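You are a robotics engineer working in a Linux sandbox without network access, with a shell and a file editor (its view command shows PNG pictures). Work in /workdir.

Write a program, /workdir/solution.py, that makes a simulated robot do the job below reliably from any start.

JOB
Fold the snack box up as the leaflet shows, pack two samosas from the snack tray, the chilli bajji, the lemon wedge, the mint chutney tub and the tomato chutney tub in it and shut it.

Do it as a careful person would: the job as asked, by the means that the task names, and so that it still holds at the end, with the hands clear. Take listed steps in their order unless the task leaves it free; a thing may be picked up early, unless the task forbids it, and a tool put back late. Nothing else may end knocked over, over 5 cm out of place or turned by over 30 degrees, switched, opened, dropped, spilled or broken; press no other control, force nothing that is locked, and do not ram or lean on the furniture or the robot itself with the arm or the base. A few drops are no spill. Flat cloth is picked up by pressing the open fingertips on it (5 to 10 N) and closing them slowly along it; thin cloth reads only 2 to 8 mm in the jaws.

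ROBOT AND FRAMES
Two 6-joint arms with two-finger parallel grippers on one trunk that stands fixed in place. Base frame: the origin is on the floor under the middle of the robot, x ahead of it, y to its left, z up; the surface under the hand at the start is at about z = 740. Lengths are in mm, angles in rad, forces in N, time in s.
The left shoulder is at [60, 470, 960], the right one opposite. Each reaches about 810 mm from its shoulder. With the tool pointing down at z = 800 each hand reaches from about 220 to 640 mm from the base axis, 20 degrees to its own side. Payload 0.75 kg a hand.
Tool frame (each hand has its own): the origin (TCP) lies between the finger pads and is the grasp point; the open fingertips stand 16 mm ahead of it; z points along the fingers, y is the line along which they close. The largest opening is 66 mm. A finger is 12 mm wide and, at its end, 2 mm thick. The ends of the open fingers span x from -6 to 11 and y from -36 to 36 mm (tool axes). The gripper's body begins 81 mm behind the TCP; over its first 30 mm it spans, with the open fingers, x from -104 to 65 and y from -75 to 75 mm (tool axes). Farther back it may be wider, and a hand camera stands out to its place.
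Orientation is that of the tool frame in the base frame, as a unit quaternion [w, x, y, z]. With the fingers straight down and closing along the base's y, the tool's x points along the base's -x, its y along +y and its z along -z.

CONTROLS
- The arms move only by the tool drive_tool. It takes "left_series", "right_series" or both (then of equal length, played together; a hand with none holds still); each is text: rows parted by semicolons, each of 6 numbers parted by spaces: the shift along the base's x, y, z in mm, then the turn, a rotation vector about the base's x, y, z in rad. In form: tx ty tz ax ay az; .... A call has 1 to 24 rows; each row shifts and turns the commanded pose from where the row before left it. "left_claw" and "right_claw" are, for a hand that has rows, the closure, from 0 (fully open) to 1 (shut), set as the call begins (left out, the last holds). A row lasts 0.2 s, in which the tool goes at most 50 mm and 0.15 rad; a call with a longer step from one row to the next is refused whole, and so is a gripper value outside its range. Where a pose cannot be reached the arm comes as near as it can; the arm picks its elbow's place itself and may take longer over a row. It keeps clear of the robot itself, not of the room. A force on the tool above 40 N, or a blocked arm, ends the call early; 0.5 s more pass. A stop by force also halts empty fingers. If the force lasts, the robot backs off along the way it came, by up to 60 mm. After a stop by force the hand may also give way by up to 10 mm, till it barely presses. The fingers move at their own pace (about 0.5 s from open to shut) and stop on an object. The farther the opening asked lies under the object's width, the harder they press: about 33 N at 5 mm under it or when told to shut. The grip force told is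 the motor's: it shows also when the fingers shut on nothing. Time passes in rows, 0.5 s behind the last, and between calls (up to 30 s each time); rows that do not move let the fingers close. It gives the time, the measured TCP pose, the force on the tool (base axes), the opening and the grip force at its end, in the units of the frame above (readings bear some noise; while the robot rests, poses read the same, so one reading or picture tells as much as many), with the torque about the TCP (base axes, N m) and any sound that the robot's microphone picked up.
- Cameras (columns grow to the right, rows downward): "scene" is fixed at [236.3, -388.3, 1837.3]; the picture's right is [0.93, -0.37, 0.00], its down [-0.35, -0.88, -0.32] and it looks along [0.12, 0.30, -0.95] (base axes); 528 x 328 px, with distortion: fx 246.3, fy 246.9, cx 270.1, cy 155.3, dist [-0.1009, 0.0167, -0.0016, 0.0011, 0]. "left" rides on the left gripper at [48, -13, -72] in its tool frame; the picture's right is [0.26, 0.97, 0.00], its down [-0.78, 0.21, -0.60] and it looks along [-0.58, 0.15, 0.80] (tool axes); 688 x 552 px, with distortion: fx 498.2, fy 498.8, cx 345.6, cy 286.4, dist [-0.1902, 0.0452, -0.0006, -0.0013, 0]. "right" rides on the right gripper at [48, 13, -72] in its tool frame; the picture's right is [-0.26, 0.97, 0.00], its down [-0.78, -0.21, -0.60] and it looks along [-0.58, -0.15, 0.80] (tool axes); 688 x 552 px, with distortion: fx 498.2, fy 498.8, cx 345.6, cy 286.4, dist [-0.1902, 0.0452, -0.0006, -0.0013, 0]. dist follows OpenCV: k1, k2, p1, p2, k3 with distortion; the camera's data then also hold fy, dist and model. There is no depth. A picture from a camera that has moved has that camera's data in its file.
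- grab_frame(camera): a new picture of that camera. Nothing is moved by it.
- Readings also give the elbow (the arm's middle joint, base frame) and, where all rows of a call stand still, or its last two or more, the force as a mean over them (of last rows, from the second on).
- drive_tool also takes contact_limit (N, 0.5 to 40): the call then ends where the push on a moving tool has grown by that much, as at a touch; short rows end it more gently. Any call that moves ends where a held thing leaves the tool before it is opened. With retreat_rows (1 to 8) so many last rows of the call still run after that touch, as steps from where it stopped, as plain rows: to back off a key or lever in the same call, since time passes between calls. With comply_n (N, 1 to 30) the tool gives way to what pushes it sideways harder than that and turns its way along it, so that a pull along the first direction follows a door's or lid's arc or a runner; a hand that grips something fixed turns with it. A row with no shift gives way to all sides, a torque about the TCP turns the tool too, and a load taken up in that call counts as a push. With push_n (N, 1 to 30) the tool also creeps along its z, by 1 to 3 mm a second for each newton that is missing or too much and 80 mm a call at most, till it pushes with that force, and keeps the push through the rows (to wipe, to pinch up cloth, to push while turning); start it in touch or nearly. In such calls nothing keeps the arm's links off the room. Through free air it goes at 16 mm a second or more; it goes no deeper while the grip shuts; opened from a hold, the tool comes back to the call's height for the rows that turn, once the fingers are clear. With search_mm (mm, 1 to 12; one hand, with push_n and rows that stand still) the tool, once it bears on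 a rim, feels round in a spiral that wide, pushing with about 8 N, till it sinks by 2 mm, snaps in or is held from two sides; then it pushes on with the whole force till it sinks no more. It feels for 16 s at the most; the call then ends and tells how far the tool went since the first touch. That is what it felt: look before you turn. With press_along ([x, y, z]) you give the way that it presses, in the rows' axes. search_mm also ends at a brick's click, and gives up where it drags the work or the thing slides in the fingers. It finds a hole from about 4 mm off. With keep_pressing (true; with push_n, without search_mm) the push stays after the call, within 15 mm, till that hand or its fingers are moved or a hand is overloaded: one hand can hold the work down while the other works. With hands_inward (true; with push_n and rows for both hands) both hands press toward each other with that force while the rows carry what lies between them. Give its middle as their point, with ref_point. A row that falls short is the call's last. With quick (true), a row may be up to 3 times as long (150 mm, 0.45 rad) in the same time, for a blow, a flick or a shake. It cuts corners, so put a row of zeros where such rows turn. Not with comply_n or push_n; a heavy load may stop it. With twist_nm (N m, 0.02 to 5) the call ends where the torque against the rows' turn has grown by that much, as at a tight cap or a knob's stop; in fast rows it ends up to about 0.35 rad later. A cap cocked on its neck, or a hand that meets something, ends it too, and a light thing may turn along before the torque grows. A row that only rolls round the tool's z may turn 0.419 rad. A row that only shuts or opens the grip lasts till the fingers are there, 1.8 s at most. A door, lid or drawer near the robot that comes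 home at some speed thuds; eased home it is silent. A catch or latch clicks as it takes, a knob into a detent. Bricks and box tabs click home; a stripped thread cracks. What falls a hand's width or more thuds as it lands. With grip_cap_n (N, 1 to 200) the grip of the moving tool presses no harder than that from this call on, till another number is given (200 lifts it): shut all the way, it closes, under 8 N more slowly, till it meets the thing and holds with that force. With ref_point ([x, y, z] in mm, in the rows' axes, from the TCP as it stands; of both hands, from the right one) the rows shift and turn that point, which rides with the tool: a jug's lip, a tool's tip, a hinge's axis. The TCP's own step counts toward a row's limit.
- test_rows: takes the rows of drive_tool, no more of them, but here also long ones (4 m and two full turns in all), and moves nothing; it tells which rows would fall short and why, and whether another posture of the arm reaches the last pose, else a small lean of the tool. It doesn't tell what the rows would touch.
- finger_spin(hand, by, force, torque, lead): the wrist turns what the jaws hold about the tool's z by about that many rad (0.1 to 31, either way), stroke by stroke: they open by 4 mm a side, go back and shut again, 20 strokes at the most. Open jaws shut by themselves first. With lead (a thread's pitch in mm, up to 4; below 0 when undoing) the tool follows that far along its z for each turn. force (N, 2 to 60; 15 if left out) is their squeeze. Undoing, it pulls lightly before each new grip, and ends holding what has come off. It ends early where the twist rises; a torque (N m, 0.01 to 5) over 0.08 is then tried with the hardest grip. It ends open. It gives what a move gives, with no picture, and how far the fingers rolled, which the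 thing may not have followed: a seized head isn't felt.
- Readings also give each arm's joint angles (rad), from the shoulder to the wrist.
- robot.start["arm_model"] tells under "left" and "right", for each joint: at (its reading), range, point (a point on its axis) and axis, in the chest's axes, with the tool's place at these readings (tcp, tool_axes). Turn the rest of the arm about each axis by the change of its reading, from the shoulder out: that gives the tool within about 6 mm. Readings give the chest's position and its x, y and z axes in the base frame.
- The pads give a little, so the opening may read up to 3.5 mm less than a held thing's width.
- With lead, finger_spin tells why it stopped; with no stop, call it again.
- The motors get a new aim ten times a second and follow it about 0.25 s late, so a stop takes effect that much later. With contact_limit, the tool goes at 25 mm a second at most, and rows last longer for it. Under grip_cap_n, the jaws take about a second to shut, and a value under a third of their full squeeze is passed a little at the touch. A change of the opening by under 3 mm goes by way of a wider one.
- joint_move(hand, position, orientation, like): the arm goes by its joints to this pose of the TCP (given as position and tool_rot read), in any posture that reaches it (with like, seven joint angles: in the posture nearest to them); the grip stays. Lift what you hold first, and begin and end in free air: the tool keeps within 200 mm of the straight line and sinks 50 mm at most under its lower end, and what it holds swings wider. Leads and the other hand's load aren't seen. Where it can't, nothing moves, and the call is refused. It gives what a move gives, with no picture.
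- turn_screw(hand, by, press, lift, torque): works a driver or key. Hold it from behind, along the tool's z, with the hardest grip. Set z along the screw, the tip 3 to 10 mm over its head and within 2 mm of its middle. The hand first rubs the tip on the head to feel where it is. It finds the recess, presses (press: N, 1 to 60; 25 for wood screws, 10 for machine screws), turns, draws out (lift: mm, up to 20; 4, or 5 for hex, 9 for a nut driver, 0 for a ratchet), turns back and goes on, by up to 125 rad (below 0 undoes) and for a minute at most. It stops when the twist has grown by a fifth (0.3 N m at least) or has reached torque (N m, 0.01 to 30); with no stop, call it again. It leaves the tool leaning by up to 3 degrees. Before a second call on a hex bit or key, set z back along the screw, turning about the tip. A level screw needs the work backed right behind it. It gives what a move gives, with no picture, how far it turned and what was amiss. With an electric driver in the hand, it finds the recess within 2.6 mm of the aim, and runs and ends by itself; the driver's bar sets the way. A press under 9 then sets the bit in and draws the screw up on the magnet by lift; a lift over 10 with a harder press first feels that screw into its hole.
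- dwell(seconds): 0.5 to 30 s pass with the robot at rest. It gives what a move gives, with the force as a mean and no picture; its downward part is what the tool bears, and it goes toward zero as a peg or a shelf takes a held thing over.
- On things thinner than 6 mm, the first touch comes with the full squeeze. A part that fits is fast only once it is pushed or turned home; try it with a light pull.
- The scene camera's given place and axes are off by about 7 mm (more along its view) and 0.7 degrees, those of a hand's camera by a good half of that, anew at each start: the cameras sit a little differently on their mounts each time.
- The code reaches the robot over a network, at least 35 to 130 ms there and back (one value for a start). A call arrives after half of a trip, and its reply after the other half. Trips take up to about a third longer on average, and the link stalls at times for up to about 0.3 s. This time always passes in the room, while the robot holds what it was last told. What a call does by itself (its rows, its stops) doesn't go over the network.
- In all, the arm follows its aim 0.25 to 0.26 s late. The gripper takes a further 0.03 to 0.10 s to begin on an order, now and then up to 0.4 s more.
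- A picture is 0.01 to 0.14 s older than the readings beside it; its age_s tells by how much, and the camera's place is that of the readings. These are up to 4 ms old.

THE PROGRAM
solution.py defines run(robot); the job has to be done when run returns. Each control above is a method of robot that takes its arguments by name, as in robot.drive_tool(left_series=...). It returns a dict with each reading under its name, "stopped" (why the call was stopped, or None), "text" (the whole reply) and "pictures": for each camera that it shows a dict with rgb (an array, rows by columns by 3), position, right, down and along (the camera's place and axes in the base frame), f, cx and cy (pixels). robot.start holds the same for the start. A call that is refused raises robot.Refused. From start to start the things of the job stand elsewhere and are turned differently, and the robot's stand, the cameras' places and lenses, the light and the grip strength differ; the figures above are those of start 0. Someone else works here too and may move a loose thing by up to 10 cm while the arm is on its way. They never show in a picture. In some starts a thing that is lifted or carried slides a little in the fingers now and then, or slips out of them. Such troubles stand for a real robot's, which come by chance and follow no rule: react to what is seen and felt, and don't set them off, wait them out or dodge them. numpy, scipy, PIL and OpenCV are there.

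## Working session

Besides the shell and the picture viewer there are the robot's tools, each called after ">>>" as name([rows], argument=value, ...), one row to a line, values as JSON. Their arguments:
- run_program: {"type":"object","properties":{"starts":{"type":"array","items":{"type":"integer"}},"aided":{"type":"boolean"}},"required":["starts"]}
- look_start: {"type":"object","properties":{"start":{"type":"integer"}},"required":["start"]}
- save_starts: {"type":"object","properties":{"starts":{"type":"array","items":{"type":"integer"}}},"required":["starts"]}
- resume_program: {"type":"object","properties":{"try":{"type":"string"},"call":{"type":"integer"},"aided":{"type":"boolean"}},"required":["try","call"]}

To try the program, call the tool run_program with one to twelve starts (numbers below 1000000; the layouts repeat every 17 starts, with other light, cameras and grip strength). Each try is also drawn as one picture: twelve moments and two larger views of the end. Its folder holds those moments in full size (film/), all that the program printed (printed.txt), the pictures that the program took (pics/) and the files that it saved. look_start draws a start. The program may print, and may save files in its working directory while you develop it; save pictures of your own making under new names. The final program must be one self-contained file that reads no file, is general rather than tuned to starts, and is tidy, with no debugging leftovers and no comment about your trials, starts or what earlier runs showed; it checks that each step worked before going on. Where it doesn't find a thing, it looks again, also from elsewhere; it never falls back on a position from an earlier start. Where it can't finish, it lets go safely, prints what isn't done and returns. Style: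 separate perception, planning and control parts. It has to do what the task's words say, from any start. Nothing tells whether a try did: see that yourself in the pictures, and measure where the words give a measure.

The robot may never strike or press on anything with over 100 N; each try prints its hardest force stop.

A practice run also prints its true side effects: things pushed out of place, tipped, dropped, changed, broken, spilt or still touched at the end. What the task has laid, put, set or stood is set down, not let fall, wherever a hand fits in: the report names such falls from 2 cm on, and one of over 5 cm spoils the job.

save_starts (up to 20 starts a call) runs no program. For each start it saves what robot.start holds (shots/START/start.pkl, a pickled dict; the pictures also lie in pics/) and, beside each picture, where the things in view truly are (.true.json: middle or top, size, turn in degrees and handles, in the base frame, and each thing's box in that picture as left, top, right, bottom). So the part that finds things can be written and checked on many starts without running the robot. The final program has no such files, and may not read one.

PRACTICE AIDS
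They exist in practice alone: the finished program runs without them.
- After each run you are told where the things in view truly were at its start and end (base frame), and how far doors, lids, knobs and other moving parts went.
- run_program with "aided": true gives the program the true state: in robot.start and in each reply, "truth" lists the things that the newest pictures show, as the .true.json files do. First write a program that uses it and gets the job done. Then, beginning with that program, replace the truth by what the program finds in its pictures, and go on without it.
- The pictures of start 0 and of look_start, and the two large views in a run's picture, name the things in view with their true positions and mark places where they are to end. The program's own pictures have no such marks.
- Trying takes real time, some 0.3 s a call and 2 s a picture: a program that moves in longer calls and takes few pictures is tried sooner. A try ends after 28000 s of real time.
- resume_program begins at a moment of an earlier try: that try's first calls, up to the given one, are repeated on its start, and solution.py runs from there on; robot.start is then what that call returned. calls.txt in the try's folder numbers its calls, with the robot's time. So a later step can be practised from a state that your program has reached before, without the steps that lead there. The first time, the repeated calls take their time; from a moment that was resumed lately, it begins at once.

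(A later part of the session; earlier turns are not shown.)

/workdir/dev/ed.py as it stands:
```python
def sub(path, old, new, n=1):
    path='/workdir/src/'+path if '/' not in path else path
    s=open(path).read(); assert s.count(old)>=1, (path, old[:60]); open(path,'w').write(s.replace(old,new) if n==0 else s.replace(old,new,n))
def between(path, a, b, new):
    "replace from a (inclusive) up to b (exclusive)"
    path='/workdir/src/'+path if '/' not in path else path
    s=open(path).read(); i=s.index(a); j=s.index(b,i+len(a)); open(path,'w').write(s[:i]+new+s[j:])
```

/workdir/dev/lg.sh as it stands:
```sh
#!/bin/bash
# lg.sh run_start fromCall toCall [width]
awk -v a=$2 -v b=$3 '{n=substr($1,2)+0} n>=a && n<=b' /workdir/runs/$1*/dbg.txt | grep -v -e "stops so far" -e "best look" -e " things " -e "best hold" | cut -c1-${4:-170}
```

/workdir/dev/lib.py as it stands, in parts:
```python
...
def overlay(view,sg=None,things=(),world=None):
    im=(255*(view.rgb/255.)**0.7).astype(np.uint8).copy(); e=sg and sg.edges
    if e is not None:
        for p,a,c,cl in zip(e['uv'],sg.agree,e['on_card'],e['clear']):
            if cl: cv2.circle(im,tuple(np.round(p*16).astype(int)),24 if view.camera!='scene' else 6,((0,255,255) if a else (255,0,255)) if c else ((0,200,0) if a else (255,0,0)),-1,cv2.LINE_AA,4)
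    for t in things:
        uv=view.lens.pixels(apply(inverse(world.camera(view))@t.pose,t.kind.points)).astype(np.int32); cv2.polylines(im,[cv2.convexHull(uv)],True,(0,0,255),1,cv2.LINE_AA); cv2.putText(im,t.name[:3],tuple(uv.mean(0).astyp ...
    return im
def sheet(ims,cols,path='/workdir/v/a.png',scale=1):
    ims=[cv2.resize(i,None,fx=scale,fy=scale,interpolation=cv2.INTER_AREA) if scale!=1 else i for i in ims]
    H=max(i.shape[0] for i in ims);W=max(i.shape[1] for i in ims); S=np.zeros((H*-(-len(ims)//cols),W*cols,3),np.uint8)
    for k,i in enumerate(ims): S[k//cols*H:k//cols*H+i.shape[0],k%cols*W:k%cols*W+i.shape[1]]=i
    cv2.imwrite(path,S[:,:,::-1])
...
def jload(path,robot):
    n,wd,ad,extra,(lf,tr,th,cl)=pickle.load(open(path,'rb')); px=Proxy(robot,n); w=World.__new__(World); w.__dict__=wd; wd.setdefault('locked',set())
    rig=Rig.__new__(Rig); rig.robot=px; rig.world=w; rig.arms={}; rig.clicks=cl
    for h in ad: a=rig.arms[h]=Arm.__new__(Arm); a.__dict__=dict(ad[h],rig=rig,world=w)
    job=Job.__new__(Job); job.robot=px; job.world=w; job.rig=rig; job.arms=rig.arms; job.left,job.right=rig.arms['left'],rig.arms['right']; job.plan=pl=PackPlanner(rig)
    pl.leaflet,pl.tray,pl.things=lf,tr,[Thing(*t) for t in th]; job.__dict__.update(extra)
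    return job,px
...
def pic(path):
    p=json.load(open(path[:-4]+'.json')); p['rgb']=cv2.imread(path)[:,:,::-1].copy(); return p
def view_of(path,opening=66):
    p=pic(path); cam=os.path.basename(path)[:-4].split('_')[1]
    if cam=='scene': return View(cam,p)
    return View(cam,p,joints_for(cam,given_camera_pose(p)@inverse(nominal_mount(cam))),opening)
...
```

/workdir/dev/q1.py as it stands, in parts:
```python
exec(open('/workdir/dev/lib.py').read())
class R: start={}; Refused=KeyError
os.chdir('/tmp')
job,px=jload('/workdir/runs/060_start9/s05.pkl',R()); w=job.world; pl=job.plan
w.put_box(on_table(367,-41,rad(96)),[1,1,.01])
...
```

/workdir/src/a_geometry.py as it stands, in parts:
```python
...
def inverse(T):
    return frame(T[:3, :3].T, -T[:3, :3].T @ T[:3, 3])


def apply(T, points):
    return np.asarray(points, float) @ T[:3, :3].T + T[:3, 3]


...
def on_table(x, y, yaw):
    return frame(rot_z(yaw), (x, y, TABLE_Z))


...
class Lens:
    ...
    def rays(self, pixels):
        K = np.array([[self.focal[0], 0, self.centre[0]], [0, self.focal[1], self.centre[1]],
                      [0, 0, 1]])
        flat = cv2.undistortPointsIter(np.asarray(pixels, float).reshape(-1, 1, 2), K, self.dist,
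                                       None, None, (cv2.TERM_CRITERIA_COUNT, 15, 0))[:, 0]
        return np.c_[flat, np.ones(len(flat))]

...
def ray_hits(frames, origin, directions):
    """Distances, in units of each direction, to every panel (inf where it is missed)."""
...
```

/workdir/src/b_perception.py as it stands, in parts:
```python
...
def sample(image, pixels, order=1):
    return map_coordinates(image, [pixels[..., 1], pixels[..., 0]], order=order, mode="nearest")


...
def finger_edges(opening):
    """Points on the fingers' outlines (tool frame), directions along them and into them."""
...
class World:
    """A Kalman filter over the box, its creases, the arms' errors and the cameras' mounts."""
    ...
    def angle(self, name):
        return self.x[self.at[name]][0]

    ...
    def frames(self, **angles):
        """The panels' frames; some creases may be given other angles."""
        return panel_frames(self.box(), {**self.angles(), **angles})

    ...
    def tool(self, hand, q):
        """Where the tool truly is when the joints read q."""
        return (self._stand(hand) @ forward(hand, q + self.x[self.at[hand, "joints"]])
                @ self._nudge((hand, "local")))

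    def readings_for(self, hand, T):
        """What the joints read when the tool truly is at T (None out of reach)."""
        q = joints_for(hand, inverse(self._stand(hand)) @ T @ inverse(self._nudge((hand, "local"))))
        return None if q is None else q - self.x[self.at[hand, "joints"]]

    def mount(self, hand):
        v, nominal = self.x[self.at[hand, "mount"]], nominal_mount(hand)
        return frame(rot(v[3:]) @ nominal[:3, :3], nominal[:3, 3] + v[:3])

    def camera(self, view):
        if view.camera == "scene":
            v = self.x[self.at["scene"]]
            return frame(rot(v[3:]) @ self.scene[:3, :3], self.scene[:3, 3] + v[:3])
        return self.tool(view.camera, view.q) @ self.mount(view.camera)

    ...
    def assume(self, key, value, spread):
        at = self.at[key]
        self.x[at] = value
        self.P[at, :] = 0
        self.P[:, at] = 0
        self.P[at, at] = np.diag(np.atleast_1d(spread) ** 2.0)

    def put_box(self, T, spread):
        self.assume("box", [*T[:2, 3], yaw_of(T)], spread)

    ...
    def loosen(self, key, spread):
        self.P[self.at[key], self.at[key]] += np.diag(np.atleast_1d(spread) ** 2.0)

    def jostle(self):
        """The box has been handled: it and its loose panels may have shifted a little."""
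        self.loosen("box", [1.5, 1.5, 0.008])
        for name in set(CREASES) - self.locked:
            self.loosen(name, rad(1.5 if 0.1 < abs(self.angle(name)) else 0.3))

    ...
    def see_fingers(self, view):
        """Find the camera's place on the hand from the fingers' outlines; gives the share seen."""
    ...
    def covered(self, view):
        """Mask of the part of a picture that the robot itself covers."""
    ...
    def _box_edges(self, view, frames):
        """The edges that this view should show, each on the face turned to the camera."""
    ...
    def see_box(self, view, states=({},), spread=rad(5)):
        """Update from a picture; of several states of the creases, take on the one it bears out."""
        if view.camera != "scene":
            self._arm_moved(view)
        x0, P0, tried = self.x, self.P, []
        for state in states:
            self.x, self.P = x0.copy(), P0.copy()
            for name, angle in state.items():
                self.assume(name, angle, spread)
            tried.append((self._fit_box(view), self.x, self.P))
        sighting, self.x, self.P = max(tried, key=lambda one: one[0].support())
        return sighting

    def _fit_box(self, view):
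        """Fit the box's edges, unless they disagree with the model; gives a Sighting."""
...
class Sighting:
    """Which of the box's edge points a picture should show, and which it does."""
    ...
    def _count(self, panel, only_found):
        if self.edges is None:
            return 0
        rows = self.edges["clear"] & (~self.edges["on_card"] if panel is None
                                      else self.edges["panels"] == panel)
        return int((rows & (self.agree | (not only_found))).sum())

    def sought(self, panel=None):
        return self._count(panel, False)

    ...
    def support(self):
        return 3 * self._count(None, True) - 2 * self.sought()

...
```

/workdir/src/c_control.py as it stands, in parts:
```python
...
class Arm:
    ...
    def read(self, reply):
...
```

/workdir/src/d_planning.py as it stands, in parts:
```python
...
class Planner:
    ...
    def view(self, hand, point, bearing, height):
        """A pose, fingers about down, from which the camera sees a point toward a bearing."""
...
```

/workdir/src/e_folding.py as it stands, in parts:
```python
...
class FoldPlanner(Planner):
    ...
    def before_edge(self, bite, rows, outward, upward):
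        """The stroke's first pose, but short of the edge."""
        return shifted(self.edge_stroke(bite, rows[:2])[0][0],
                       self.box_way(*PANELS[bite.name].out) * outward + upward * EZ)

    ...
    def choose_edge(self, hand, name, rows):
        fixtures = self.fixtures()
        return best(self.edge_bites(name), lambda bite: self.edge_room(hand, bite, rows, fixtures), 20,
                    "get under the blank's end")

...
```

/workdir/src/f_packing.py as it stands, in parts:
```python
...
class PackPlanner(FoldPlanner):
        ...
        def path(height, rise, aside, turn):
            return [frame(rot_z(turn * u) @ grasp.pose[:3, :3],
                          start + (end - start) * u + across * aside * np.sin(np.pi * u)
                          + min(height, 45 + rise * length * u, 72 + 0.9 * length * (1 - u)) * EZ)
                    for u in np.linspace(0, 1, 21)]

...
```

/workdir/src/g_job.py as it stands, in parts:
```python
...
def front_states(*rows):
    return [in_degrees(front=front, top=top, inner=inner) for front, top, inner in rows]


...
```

View /workdir/v/a.png

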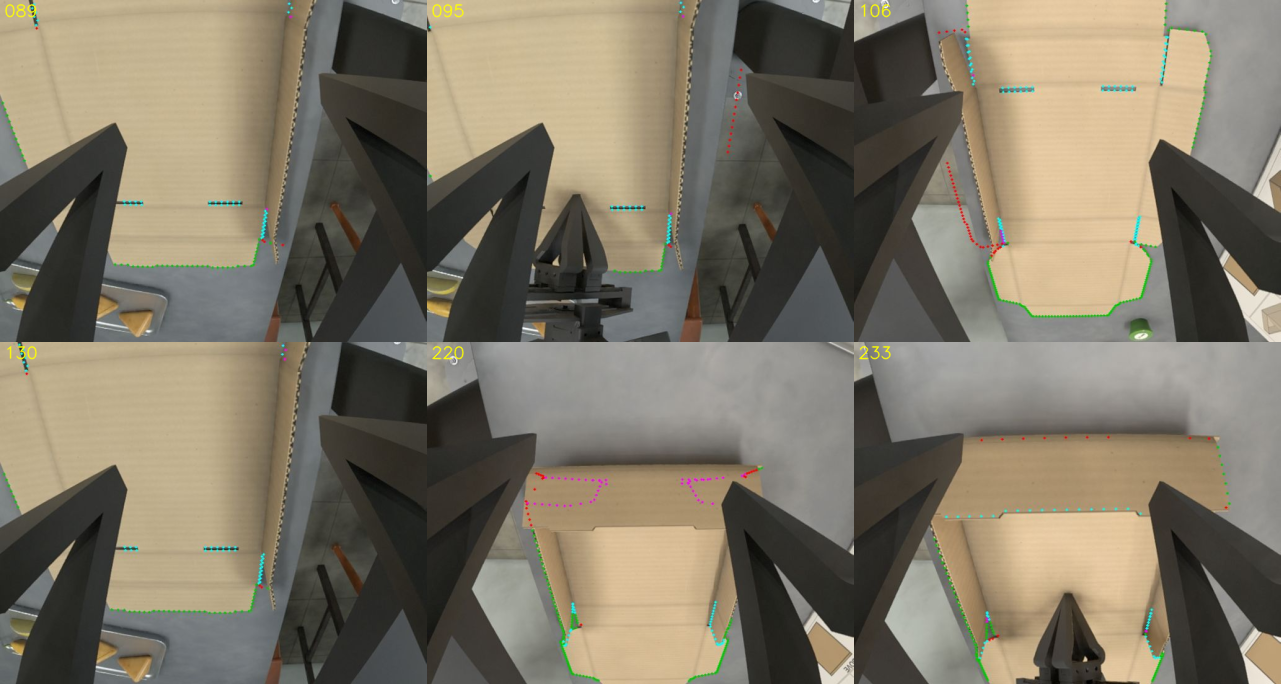

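```bash
cd /workdir; python - <<'E'
import sys; sys.path.insert(0,'/workdir/dev')
from ed import *
sub('b_perception.py','''            tried.append((self._fit_box(view), self.x, self.P))
        sighting, self.x, self.P = max(tried, key=lambda one: one[0].support())
        return sighting
''','''            sighting = self._fit_box(view)
            tried.append((sighting.support() - self._misplaced(view) / 60, sighting, self.x, self.P))
        _, sighting, self.x, self.P = max(tried, key=lambda one: one[0])
        return sighting

    def _misplaced(self, view):
        """The area, in square mm, in which the model and the picture differ on what is card."""
        C, step = self.camera(view), 8
        pixels = np.mgrid[4:view.lens.size[0]:step, 4:view.lens.size[1]:step].reshape(2, -1).T
        pixels = pixels[sample(view.hidden | self.covered(view), pixels, 0) == 0]
        on_card = np.isfinite(ray_hits(self.frames(), C[:3, 3], view.lens.rays(pixels) @ C[:3, :3].T).min(0))
        tan = sample(view.tan, pixels, 0)
        looks_card = tan > np.median(tan[on_card] if on_card.any() else tan) - 0.17
        return (on_card != looks_card).sum() * (step * (C[2, 3] - TABLE_Z) / view.lens.focal[0]) ** 2
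''')
E
ls runs/060_start12/pics | head -12; ls runs/060_start12/pics | grep -e ^089 -e ^220 -e ^088 -e ^219; ls runs/060_start12/pics | wc -l
```

```text
000_left.json
000_left.png
000_right.json
000_right.png
000_scene.json
000_scene.png
002_left.json
002_left.png
003_right.json
003_right.png
004_scene.json
004_scene.png
160
```

```bash
cd /workdir; ls runs/060_start12/pics/*.png | xargs -n1 basename | tr '\n' ' '; grep -n grab_frame runs/060_start12/calls.txt | awk '{print $1}' | cut -d: -f2 | tr '\n' ' '
```

```text
000_left.png 000_right.png 000_scene.png 002_left.png 003_right.png 004_scene.png 006_left.png 007_right.png 010_left.png 011_right.png 014_left.png 015_right.png 018_left.png 019_right.png 021_left.png 022_right.png 026_left.png 030_right.png 033_left.png 037_right.png 041_left.png 043_left.png 046_left.png 064_left.png 068_right.png 075_right.png 098_left.png 113_right.png 120_right.png 131_scene.png 133_left.png 137_right.png 144_right.png 162_right.png 164_scene.png 166_left.png 169_right.png 175_right.png 192_right.png 197_left.png 218_left.png 236_left.png 239_left.png 243_left.png 262_left.png 264_scene.png 266_left.png 269_right.png 276_left.png 365_left.png 374_scene.png 376_left.png 379_right.png 385_left.png 470_left.png 494_left.png 497_right.png 503_right.png 523_right.png 539_right.png 542_right.png 546_right.png 567_right.png 572_right.png 592_right.png 597_scene.png 599_left.png 602_right.png 607_right.png 616_right.png 622_scene.png 624_left.png 627_right.png 632_right.png 641_right.png 647_scene.png 649_left.png 652_right.png 657_right.png 666_right.png 2 3 4 6 7 9 10 12 13 15 16 18 19 22 25 28 31 34 36 38 51 54 59 77 89 95 104 106 109 115 130 132 134 137 142 156 161 180 196 199 202 220 222 224 227 233 319 328 330 333 339 421 444 447 452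 471 487 490 493 513 518 537 542 544 547 552 561 566 568 571 576 585 590 592 595 600 609 
```

```bash
cd /workdir; cat >> dev/lib.py <<'E'
def pic_at(run,call):
    d=glob.glob('/workdir/runs/'+run)[0]; calls=[int(l.split()[0]) for l in open(d+'/calls.txt') if 'grab_frame' in l]
    ps=sorted(p for p in glob.glob(d+'/pics/*.png') if not os.path.basename(p).startswith('000')); return ps[calls[-len(ps):].index(call)]
E
cat > dev/q2.py <<'E'
exec(open('/workdir/dev/lib.py').read())
class R: start={}; Refused=KeyError
os.chdir('/tmp')
import copy
def test(run,step,call,states):
    job,px=jload('/workdir/runs/%s/s%02d.pkl'%(run,step),R()); v=view_of(pic_at(run,call)); out=[]
    for st in states:
        w=copy.deepcopy(job.world); w.jostle(); t=time.time(); sg=w.see_box(v,[st]); t=time.time()-t
        out.append('%s: %d/%d s%d m%d'%('/'.join('%.0f'%np.degrees(w.angle(n)) for n in st),sg._count(None,True),sg.sought(),sg.support(),w._misplaced(v)/60))
    print(run,call,' | '.join(out),'%.2fs'%t)
S=[{'side+':rad(a)} for a in (15,40,62,85)]
test('060_start12',3,89,S); test('060_start12',3,106,S); test('060_start12',3,109,S)
F=front_states((0,0,0),(20,1,1),(50,10,3),(50,56,14))
test('060_start12',6,220,F); test('060_start12',6,224,F); test('060_start12',6,227,F)
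G=front_states((50,56,14),(53,55,35),(53,55,60),(90,79,100))
test('060_start12',6,233,G); test('060_start12',7,319,G); test('060_start5',7,253,G);test('060_start5',7,264,G); test('060_start5',7,267,G); test('060_start6',7,254,G); test('060_start13',7,266,G);test('060_start13',7,277,G);test('060_start13',7,280,G)
E
python dev/q2.py
```

```text
060_start12 89 15: 46/50 s38 m66 | 40: 45/51 s33 m67 | 83: 70/82 s46 m20 | 84: 64/85 s22 m24 0.12s
060_start12 106 15: 138/182 s50 m67 | 40: 139/179 s59 m67 | 75: 146/184 s70 m35 | 82: 145/189 s57 m27 0.07s
060_start12 109 16: 103/113 s83 m53 | 40: 103/114 s81 m53 | 84: 152/158 s140 m29 | 84: 143/167 s95 m30 0.07s
060_start12 220 0/0/0: 102/168 s-30 m234 | 20/1/1: 102/167 s-28 m198 | 51/10/3: 105/133 s49 m7 | 54/58/14: 113/116 s107 m1 0.07s
060_start12 224 0/0/0: 159/191 s95 m220 | 20/1/1: 159/193 s91 m232 | 54/48/21: 180/184 s172 m8 | 53/58/14: 180/185 s170 m7 0.08s
060_start12 227 10/5/4: 129/161 s65 m32 | 17/-1/-1: 130/165 s60 m31 | 54/32/34: 156/162 s144 m25 | 50/54/13: 154/162 s138 m25 0.07s
060_start12 233 53/57/13: 95/99 s87 m4 | 51/50/30: 88/96 s72 m4 | 52/54/59: 88/100 s64 m6 | 90/79/100: 78/109 s16 m44 0.14s
060_start12 319 54/50/9: 84/92 s68 m2 | 54/54/35: 77/92 s47 m6 | 53/56/61: 77/90 s51 m8 | 91/79/100: 71/91 s31 m6 0.21s
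060_start5 253 50/56/14: 71/95 s23 m67 | 53/55/35: 71/91 s31 m52 | 52/53/58: 73/94 s31 m53 | 89/79/100: 91/95 s83 m3 0.08s
060_start5 264 51/56/14: 155/185 s95 m101 | 55/59/38: 163/187 s115 m82 | 52/52/57: 160/188 s104 m91 | 90/79/100: 172/192 s132 m11 0.09s
060_start5 267 91/56/15: 132/134 s128 m24 | 53/55/35: 106/115 s88 m45 | 51/54/59: 107/145 s31 m46 | 92/77/97: 123/128 s113 m25 0.07s
060_start6 254 50/56/14: 79/96 s45 m51 | 53/55/35: 79/95 s47 m40 | 53/55/60: 79/95 s47 m39 | 93/79/100: 82/93 s60 m7 0.07s
060_start13 266 56/67/21: 88/93 s78 m4 | 53/57/35: 88/92 s80 m5 | 51/53/59: 76/94 s40 m7 | 91/79/100: 78/101 s32 m8 0.35s
060_start13 277 52/62/18: 173/190 s139 m8 | 51/55/34: 181/191 s161 m7 | 52/52/57: 172/189 s138 m9 | 89/79/100: 150/196 s58 m76 0.08s
060_start13 280 60/56/14: 96/99 s90 m58 | 55/55/35: 94/99 s84 m41 | 54/58/59: 110/123 s84 m43 | 79/77/97: 101/115 s73 m52 0.07s
```

```bash
cd /workdir; for s in 0 1 2 4 5 6 7 9 10 11 12 13; do echo "-- $s"; awk '/STEP 5/{f=1} /STEP 6/{f=0} f' runs/060_start$s/dbg.txt | grep -B2 "pinch r" | grep -A1 " look l" | tail -2 | cut -c1-100;  awk '/STEP 5/{f=1} /STEP 6/{f=0} f' runs/060_start$s/dbg.txt | grep -A2 "get under" | grep " look l" | head -1 | cut -c1-100; done; cat > dev/q3.py <<'E'
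exec(open('/workdir/dev/lib.py').read())
class R: start={}; Refused=KeyError
os.chdir('/tmp')
for k in (0,1,2,4,5,6,7,9,10,11,12,13):
    job,px=jload('/workdir/runs/060_start%d/s%02d.pkl'%(k,5 if k==9 else 6),R()); w=job.world; pl=job.plan
    if k==9: w.put_box(on_table(367,-41,rad(96)),[1,1,.01])
    for n in ('front','top','inner'): w.assume(n,0,.01)
    b=pl.choose_edge('left','inner',ROLL); T=pl.before_edge(b,ROLL,0,1)
    print(k,np.degrees(b.slant).round(),b.flip,w.readings_for('left',T).round(2).tolist(),np.degrees(w.x[w.at['left','joints']]))
E
python dev/q3.py
```

```text
-- 0
[187] look l 37/40 at 381 9 90 err 1.4 1.6 0.8 top=-2 inner=2 | 
[191] pinch r [-68. 100.  22.] lag [-0.3 -0.4 -0.4] ex [-2.  1.  1.] w 1.5 sq 33
[184] look l 127/140 at 381 9 90 err 1.4 1.3 0.7  | 
-- 1
[142] look l 37/39 at 391 52 90 err -1.0 1.8 -0.4  | 
[146] pinch r [-39.  99.  20.] lag [-0.3  1.1  1.3] ex [-4.  3.  4.] w 1.7 sq 23
[139] look l 116/131 at 391 53 90 err -0.9 1.6 -0.4  | 
-- 2
[142] look l 37/41 at 386 20 87 err 0.3 0.1 -0.2  | 
[146] pinch r [-66. 100.  21.] lag [-1.2  0.  -0. ] ex [-0.  0.  0.] w 1.6 sq 34
[139] look l 129/142 at 386 21 87 err 0.6 0.2 -0.2  | 
-- 4
[142] look l 37/39 at 386 15 89 err -0.9 -1.6 -0.0 top=-2 inner=2 | 
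[146] pinch r [-40. 100.  21.] lag [0.1 0.4 0.3] ex [-1. -0.  1.] w 2.0 sq 30
[139] look l 120/129 at 386 15 89 err -0.6 -1.6 -0.1  | 
-- 5
[198] look l 37/41 at 397 15 88 err -0.1 1.0 -0.3  | 
[202] pinch r [-67. 101.  21.] lag [-0.8  0.  -0.1] ex [-1.  0.  0.] w 2.1 sq 29
[195] look l 120/137 at 396 15 88 err 0.2 1.4 -0.3  | 
-- 6
[174] look l 36/40 at 387 24 90 err -0.9 1.1 0.4  | 
[178] pinch r [-66.  99.  22.] lag [-1.1  1.7 -0.7] ex [-0.  1.  0.] w 2.0 sq 22
[171] look l 123/137 at 387 24 90 err -0.4 1.1 0.3  | 
-- 7
[169] look l 37/41 at 376 -43 90 err -1.5 -1.1 0.4 top=-7 inner=7 | 
[173] pinch r [-55. 101.  21.] lag [ 0.2 -0.3 -0.1] ex [-0.  0. -0.] w 2.0 sq 26
[166] look l 125/138 at 376 -43 90 err -1.3 -1.0 0.4  | 
-- 9
[196] look l 32/35 at 370 -43 96 err 0.8 -2.1 0.8 f=-0 inner=6 | 
[200] pinch r [-63. 109.  21.] lag [-1.2 -0.4 -0.2] ex [-2.  1.  1.] w 1.8 sq 34
[165] look l 100/113 at 367 -41 96 err 3.7 5.6 0.8  | 
-- 10
[125] look l 36/39 at 379 37 93 err 3.1 1.7 0.5  | 
[129] pinch r [-67. 102.  21.] lag [-0.7 -0.6 -0.3] ex [-2.  1.  1.] w 2.0 sq 30
[122] look l 112/123 at 379 37 93 err 3.5 1.5 0.5  | 
-- 11
[140] look l 36/40 at 397 13 90 err -1.6 1.9 0.4 top=-2 inner=2 | 
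[144] pinch r [-67. 100.  20.] lag [-0.8 -0.2  0.7] ex [-2.  1.  3.] w 1.7 sq 27
[137] look l 134/147 at 397 14 90 err -1.2 1.9 0.3  | 
-- 12
[202] look l 36/40 at 388 -15 91 err 0.8 -1.5 -0.2  | 
[206] pinch r [-67. 100.  22.] lag [-0.3  0.2 -0.4] ex [-0.  1. -1.] w 1.8 sq 33
[199] look l 122/139 at 388 -15 91 err 1.2 -1.4 -0.3  | 
-- 13
[153] look l 38/41 at 390 18 85 err -0.5 1.4 0.3  | 
[157] pinch r [-66. 101.  20.] lag [-1.4 -0.1  1.4] ex [-1.  0.  2.] w 1.8 sq 24
[150] look l 129/143 at 390 18 85 err -0.0 1.4 0.2  | 
0 0.0 -1 [0.5, 0.54, 2.0, 1.09, 0.61, -0.51] [-0.2 -0.3  0.5  2.2 -0.5  1.8]
1 0.0 -1 [0.36, 0.51, 2.05, 1.13, 0.63, -0.64] [ 0.9  0.4 -0.2 -2.   1.3  4.2]
2 0.0 -1 [0.43, 0.55, 1.97, 1.05, 0.64, -0.51] [ 0.6 -0.1  0.1  0.7  0.6  1.1]
4 0.0 -1 [0.48, 0.55, 1.98, 1.06, 0.61, -0.49] [-0.6 -0.1  0.2  2.   0.5  1.1]
5 0.0 -1 [0.46, 0.58, 1.91, 0.98, 0.64, -0.34] [-0.5 -0.5  0.4  2.8  1.2 -5.6]
6 0.0 -1 [0.47, 0.54, 2.01, 1.07, 0.59, -0.51] [-1.2 -0.3  0.5  2.5  1.8 -0.3]
7 0.0 -1 [0.62, 0.58, 1.92, 1.11, 0.54, -0.4] [-0.   0.  -0.2  0.2  0.6  3.7]
9 0.0 -1 [0.69, 0.55, 2.03, 1.32, 0.43, -0.45] [-0.4 -1.4  1.1  1.3 -0.1  1. ]
10 0.0 -1 [0.48, 0.49, 2.12, 1.15, 0.57, -0.57] [-1.4 -0.2  0.3  4.2 -0.2 -0.9]
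11 0.0 -1 [0.44, 0.56, 1.95, 1.1, 0.66, -0.46] [ 1.5 -0.4  0.7 -0.7 -2.4  0.5]
12 0.0 -1 [0.56, 0.57, 1.94, 1.09, 0.58, -0.44] [-0.6 -0.4  0.4  1.3 -0.7  2.8]
13 -15.0 -1 [0.39, 0.73, 1.63, 0.8, 1.03, -0.3] [ 0.7 -0.1  0.2 -1.6  1.1  1.5]
```

```bash
cd /workdir; cat > dev/q4.py <<'E'
exec(open('/workdir/dev/lib.py').read())
class R: start={}; Refused=KeyError
os.chdir('/tmp'); import copy
run='060_start9'
job,px=jload('/workdir/runs/%s/s05.pkl'%run,R()); w=job.world
w.jostle(); w.put_box(on_table(365,-40,rad(96)),[6,6,.04])
for c in (159,162,165):
    v=view_of(pic_at(run,c)); sg=w.see_box(v); print(c,sg._count(None,True),sg.sought(),w.x[:2],np.degrees(w.x[2]), v.q.round(2).tolist())
v=view_of(pic_at(run,168)); print(v.q.round(2).tolist()); ims=[]
w0=copy.deepcopy(w); e=w0._box_edges(v,w0.frames()); e['clear']=np.ones(len(e['uv']),bool); ims.append(overlay(v,Sighting(e,np.ones(len(e['uv']),bool))))
for key,spread in ((('left','joints'),rad([2,2,2,5,5,5])),(('left','local'),[8,8,8,.06,.06,.06])):
    w1=copy.deepcopy(w); w1.loosen(key,spread); sg=w1.see_box(v); d=(w1.x-w.x)[w.at[key]]
    print(key,sg._count(None,True),sg.sought(),w1.x[:2],np.degrees(d) if 'joints' in key else (d[:3],np.degrees(d[3:])),'tip',apply(w1.tool('left',v.q),TIP)-apply(w.tool('left',v.q),TIP)); ims.append(overlay(v,sg))
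sheet(ims,3,scale=.65)
E
python dev/q4.py; cat runs/060_start9/pics/$(basename $(python -c "
exec(open('/workdir/dev/lib.py').read())
print(pic_at('060_start9',168)[:-4])")).json
```

```text
159 128 145 [366.1 -43. ] 95.88470080211727 [0.9, 0.47, 1.28, -0.03, 1.41, -0.96]
162 148 153 [366.8 -41.5] 95.9664292645829 [0.61, 0.15, 1.74, -0.01, 1.27, -1.19]
165 100 113 [366.5 -41.5] 95.93967218807684 [0.82, 0.33, 1.65, -0.03, 1.16, -1.04]
[0.66, 0.43, 2.1, 1.19, 0.47, -0.35]
('left', 'joints') 32 34 [366.5 -41.5] [-0.3  0.9 -0.3 -0.8  0.3  0.7] tip [-0.7  0.9 -6. ]
('left', 'local') 32 34 [367.  -41.4] (array([2.2, 1. , 1.9]), array([-0.1,  0.6, -0.1])) tip [-4.   1.  -2.8]
{"position": [297.6, 169.5, 865.1], "right": [-0.2919, 0.7808, -0.5525], "down": [0.7368, 0.5518, 0.3906], "along": [0.6098, -0.293, -0.7363], "f": 498.2, "cx": 345.6, "cy": 286.4, "fy": 498.8, "dist": [-0.1902, 0.0452, -0.0006, -0.0013, 0], "model": "radial", "age_s": 0.044}
```

View /workdir/v/a.png

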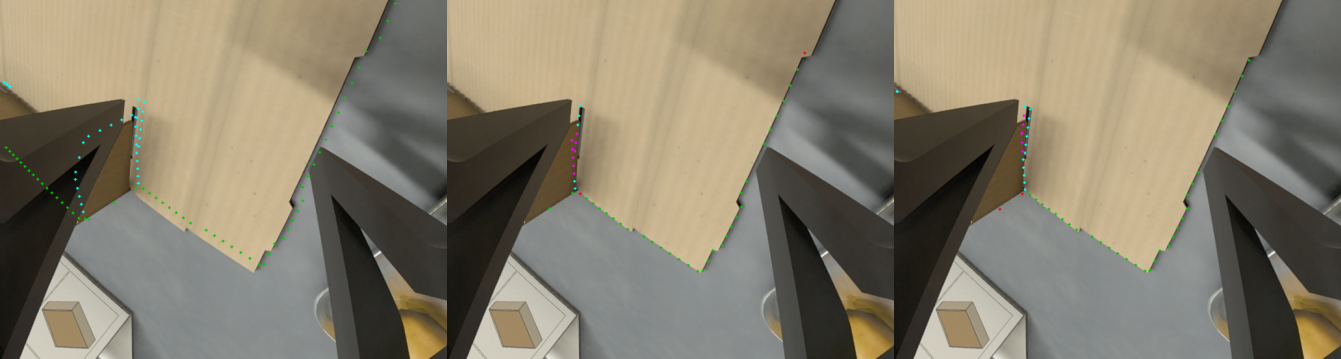

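```bash
cd /workdir; dev/lg.sh 060_start9 0 149 130 | grep -e " look " -e STEP -e TROUBLE -e bring -e blank; cat > dev/q5.py <<'E'
exec(open('/workdir/dev/lib.py').read())
class R: start={}; Refused=KeyError
os.chdir('/tmp')
for k in (9,0,10):
  for st in (1,2,3,4,5):
    job,px=jload('/workdir/runs/060_start%d/s%02d.pkl'%(k,st),R()); w=job.world
    print(k,st,*[np.r_[np.degrees(w.x[w.at[h,'joints']]),w.x[w.at[h,'stand']][:3]] for h in HANDS],np.degrees(w.spread(('left','joints'))).round(2).tolist())
E
python dev/q5.py
```

```text
[0] ==== STEP 0 find the blank wall 0 cpu 0
[4] blank 0.73051906
[6] look l 76/76 at 364 -16 74 err -0.0 0.0 -0.0  | 
[7] look r 88/90 at 366 -16 74 err 0.0 -0.0 0.0  | 
[9] look l 50/54 at 368 -19 74 err 0.0 -0.0 0.0  | 
[10] look r 49/51 at 367 -20 74 err 0.0 0.0 0.0  | 
[12] look l 136/145 at 365 -21 75 err 0.0 0.0 -0.0  | 
[13] look r 65/65 at 362 -22 74 err 0.0 0.0 -0.0  | 
[15] look l 79/79 at 364 -22 74 err 0.0 -0.0 -0.0  | 
[16] look r 68/69 at 364 -22 74 err 0.0 0.0 -0.0  | 
[25] ==== STEP 2 fold the near side up wall 60 cpu 4
[25] bring [430. -20.] 90.0
[37] look l 173/178 at 424 -20 86 err 4.9 4.7 0.7  | 
[40] look r 134/140 at 425 -22 86 err 3.0 4.1 0.9  | 
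[45] look r 44/44 at 426 -20 86 err 6.2 5.5 1.8  | 
[63] look l 80/86 at 383 -19 87 err 4.9 6.2 0.5 side+=66 side-=16 | Rside=68
[75] look r 89/95 at 387 -21 86 err 6.0 5.6 0.9 side+=82 fear+=-8 bear+=-3 | Rbear=-9 Rside=86 Lside=16 Rfear=-9
[76] ==== STEP 3 fold both sides up wall 283 cpu 8
[81] look r 91/96 at 387 -23 86 err 5.6 6.8 0.7  | 
[94] look r 107/111 at 389 -23 86 err 5.1 6.4 0.4 bear+=-7 side-=79 | Lside=82 Lwing=1
[95] ==== STEP 4 turn the front ears in wall 367 cpu 9
[95] bring [380. -20.] 90.0
[105] look l 179/185 at 379 -19 90 err 4.8 6.8 0.7 bear+=-9 | 
[108] look r 157/167 at 380 -19 90 err 4.6 5.5 0.9  | 
[113] look l 156/164 at 380 -19 90 err 4.4 5.6 0.9  | 
[132] look l 166/169 at 379 -20 90 err 4.2 6.5 1.1 side+=80 fear+=90 | Rside=82 Rfear=87
[148] look l 152/166 at 379 -19 90 err 3.8 6.4 1.3 inner=2 fear-=90 | Lfear=85
[149] ==== STEP 5 fold the front wall up and over wall 592 cpu 11
[149] bring [365. -40.] 96.0
9 1 [-0.5 -0.9  0.4  1.4  0.1  0.7 -0.2  0.9  2.6] [-0.5 -0.4  0.6  0.8 -0.8 -1.5  0.3 -0.3 -0.2] [0.3, 0.4, 0.52, 0.17, 0.23, 0.43]
9 2 [-0.5 -0.9  0.4  1.4  0.1  0.7 -0.2  0.9  2.6] [-0.5 -0.4  0.6  0.8 -0.8 -1.5  0.3 -0.3 -0.2] [0.3, 0.4, 0.52, 0.17, 0.23, 0.43]
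9 3 [-0.5 -1.6  1.3  1.3 -0.1  1.  -0.5  1.2  2.5] [ 0.3 -0.4  0.8  0.8 -1.1 -1.   0.  -0.5  0.1] [0.22, 0.3, 0.4, 0.13, 0.19, 0.36]
9 4 [-0.4 -1.5  1.2  1.3 -0.1  1.  -0.5  1.1  2.5] [ 0.3 -0.6  0.9  0.7 -1.  -0.9  0.1 -0.2  0. ] [0.21, 0.3, 0.4, 0.13, 0.19, 0.35]
9 5 [-0.4 -1.4  1.1  1.3 -0.1  1.  -0.6  1.2  2.7] [ 0.3 -0.6  1.   0.8 -1.  -1.   0.1 -0.3  0.1] [0.21, 0.29, 0.38, 0.12, 0.18, 0.34]
0 1 [-0.3  0.1 -0.2  2.1 -0.4  1.5  0.1 -0.3 -0.1] [-0.5 -0.3  1.  -0.6  0.9 -0.9  0.1 -0.2 -0. ] [0.29, 0.4, 0.55, 0.17, 0.25, 0.36]
0 2 [-0.3  0.1 -0.2  2.1 -0.4  1.5  0.1 -0.3 -0.1] [-0.5 -0.3  1.  -0.6  0.9 -0.9  0.1 -0.2 -0. ] [0.29, 0.4, 0.55, 0.17, 0.25, 0.36]
0 3 [-0.2 -0.3  0.4  2.1 -0.6  1.8 -0.6 -0.  -0.2] [-0.2 -0.2  1.1 -0.5  0.8 -0.8 -0.  -0.3  0.4] [0.23, 0.34, 0.46, 0.13, 0.21, 0.29]
0 4 [-0.2 -0.3  0.4  2.1 -0.6  1.8 -0.6 -0.  -0.2] [-0.3 -0.1  0.9 -0.4  0.9 -0.9 -0.1 -0.3  0.5] [0.22, 0.34, 0.46, 0.13, 0.21, 0.29]
0 5 [-0.2 -0.3  0.4  2.2 -0.6  1.8 -0.6  0.2 -0.2] [-0.3 -0.1  0.9 -0.4  0.9 -0.9 -0.1 -0.5  0.5] [0.22, 0.33, 0.45, 0.13, 0.21, 0.29]
10 1 [-1.3  0.1 -0.1  4.1 -0.2 -0.8  0.6 -0.6  0. ] [ 1.4  0.6  0.1 -6.3 -0.9  1.1 -0.5  0.7 -0.1] [0.31, 0.4, 0.5, 0.17, 0.21, 0.34]
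10 2 [-1.3  0.1 -0.1  4.1 -0.2 -0.8  0.6 -0.6  0. ] [ 1.4  0.6  0.1 -6.3 -0.9  1.1 -0.5  0.7 -0.1] [0.31, 0.4, 0.5, 0.17, 0.21, 0.34]
10 3 [-1.4 -0.2  0.3  4.1 -0.2 -0.9 -0.3 -0.1 -0. ] [ 1.6  0.9 -0.2 -6.2 -0.8  1.2 -0.7  1.1  0.2] [0.27, 0.35, 0.45, 0.15, 0.19, 0.32]
10 4 [-1.4 -0.1  0.3  4.2 -0.2 -0.9 -0.3  0.2 -0. ] [ 1.7  0.8 -0.2 -6.3 -0.8  1.2 -0.6  0.9  0.1] [0.24, 0.29, 0.37, 0.14, 0.17, 0.29]
10 5 [-1.4 -0.2  0.3  4.2 -0.2 -0.9 -0.3  0.2  0. ] [ 1.7  0.8 -0.2 -6.3 -0.8  1.2 -0.6  0.9  0. ] [0.24, 0.27, 0.34, 0.13, 0.17, 0.27]
```

```bash
cd /workdir; cat > dev/q6.py <<'E'
exec(open('/workdir/dev/lib.py').read())
class R: start={}; Refused=KeyError
os.chdir('/tmp'); ims=[]
for k in (0,1,2,4,5,6,7,9,10,11,12,13):
    run='060_start%d'%k; job,px=jload('/workdir/runs/%s/s05.pkl'%run,R()); out=[]
    for h,c in (('left',2),('right',3)):
        w=World(pic('/workdir/runs/%s/pics/000_scene.png'%run)); v=view_of(glob.glob('/workdir/runs/%s/pics/00%d_%s.png'%(run,c,h))[0]); sh=w.see_fingers(v)
        m0,m1=w.x[w.at[h,'mount']],job.world.x[w.at[h,'mount']]
        out.append('%s %.2f %s %s -> %s %s'%(h[0],sh,m0[:3],np.degrees(m0[3:]),m1[:3],np.degrees(m1[3:])))
        if k==9:
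            for ww in (w,job.world):
                im=(255*(v.rgb/255.)**.5).astype(np.uint8).copy()
                for p in v.lens.pixels(apply(inverse(ww.mount(h)),finger_edges(66)[0])): cv2.circle(im,tuple(np.round(p*16).astype(int)),24,(255,0,0),-1,cv2.LINE_AA,4)
                ims.append(im[100:460])
    print(k,' | '.join(out), np.r_[job.world.x[w.at['left','stand']][2],job.world.x[w.at['right','stand']][2]])
sheet(ims,2,scale=.95)
E
python dev/q6.py
```

```text
0 l 0.88 [-0.1 -1.9  5.2] [ 0.1 -0.  -0.4] -> [-0.4 -2.1  5.5] [ 0.   0.  -0.5] | r 1.00 [-1.3  1.3  0.4] [-0.1 -0.2  0.2] -> [-0.9  1.4  0.1] [-0.1 -0.4  0.2] [-0.2  0.5]
1 l 0.92 [ 4.  -0.  -7.4] [-0.3 -0.   0.1] -> [ 4.  -0.1 -7.3] [-0.4 -0.1  0.1] | r 1.00 [ 2.6  0.8 -2.5] [0.  0.2 0.1] -> [ 2.3  0.7 -2.5] [-0.   0.4  0.1] [ 0.2 -0.1]
2 l 0.97 [ 0.6  1.1 -3.9] [-0.2 -0.1 -0.1] -> [ 0.5  1.1 -3.8] [-0.1 -0.1 -0.1] | r 0.95 [-9.4 -7.7  6.8] [ 0.1 -0.1  0.4] -> [-9.3 -7.8  7. ] [ 0.1 -0.2  0.4] [-0.4 -0.1]
4 l 0.80 [-0.6 -4.  -0.3] [ 0.1  0.1 -0.2] -> [-1.1 -4.3 -0.6] [-0.   0.5 -0.4] | r 1.00 [-5.9 -0.1  3.8] [ 0.3  0.2 -0.3] -> [-5.9 -0.1  3.3] [ 0.2  0.4 -0.3] [-0.1  0. ]
5 l 0.98 [2.  1.  4.8] [ 0.2 -0.  -0.3] -> [2.1 1.3 4.8] [ 0.3 -0.1 -0.2] | r 1.00 [-5.  -3.7  4.1] [ 0.4  0.  -0.6] -> [-5.  -3.9  3.8] [ 0.3  0.1 -0.6] [-0.  -0.4]
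6 l 0.98 [-4.   2.1 -1.6] [-0.1 -0.2 -0.3] -> [-3.9  1.9 -1.4] [-0.2 -0.3 -0.4] | r 1.00 [ 3.5  1.6 -2.2] [ 0.1 -0.   0.1] -> [ 3.4  1.4 -1.6] [ 0.1 -0.1  0. ] [0.1 0. ]
7 l 0.77 [2.  1.3 2.1] [-0.   0.1 -0. ] -> [2.  1.3 2.4] [-0.   0.1 -0.1] | r 1.00 [ 1.2 -1.3 -1.1] [0.  0.1 0. ] -> [ 1.1 -1.7 -0.8] [-0.1  0.1 -0.1] [-0.2 -1.4]
9 l 0.65 [-0.6 -1.6  4.2] [0.1 0.1 0. ] -> [-0.6 -1.5  3.3] [-0.1  0.2  0.3] | r 1.00 [ 4.7 -2.4 -1.5] [0.  0.1 0.1] -> [ 4.9 -2.7 -1.5] [-0.1 -0.1 -0. ] [2.7 0.1]
10 l 0.92 [ 1.6  0.4 -4.6] [ 0.  -0.1  0. ] -> [ 1.7  0.6 -4.5] [ 0.1 -0.2  0.1] | r 1.00 [-2.5  1.7  2.8] [ 0.2  0.2 -0.2] -> [-2.6  1.7  2.7] [ 0.2  0.3 -0.2] [0. 0.]
11 l 0.83 [-5.  -0.9  1.9] [ 0.   0.  -0.2] -> [-5.3 -0.9  1.9] [ 0.1  0.2 -0.2] | r 1.00 [1.5 2.  2.7] [ 0.1 -0.   0. ] -> [1.5 1.8 2.7] [-0. -0. -0.] [ 0.  -0.9]
12 l 0.85 [ 1.4  2.4 -1.6] [-0.3  0.1  0.1] -> [ 1.3  2.4 -1.6] [-0.3  0.1  0.1] | r 1.00 [-4.2 -2.7 -1.6] [ 0.3 -0.2 -0.4] -> [-4.2 -3.1 -1.5] [ 0.1 -0.2 -0.5] [-0.5 -0.8]
13 l 0.85 [ 0.2 -0.3  2.9] [-0.2  0.1  0.2] -> [ 0.1 -0.2  2.8] [-0.2  0.2  0.2] | r 1.00 [ 0.2  2.1 -3.6] [ 0.1 -0.  -0. ] -> [ 0.1  2.  -3.3] [ 0.  -0.  -0.1] [-0.2  0.3]
```

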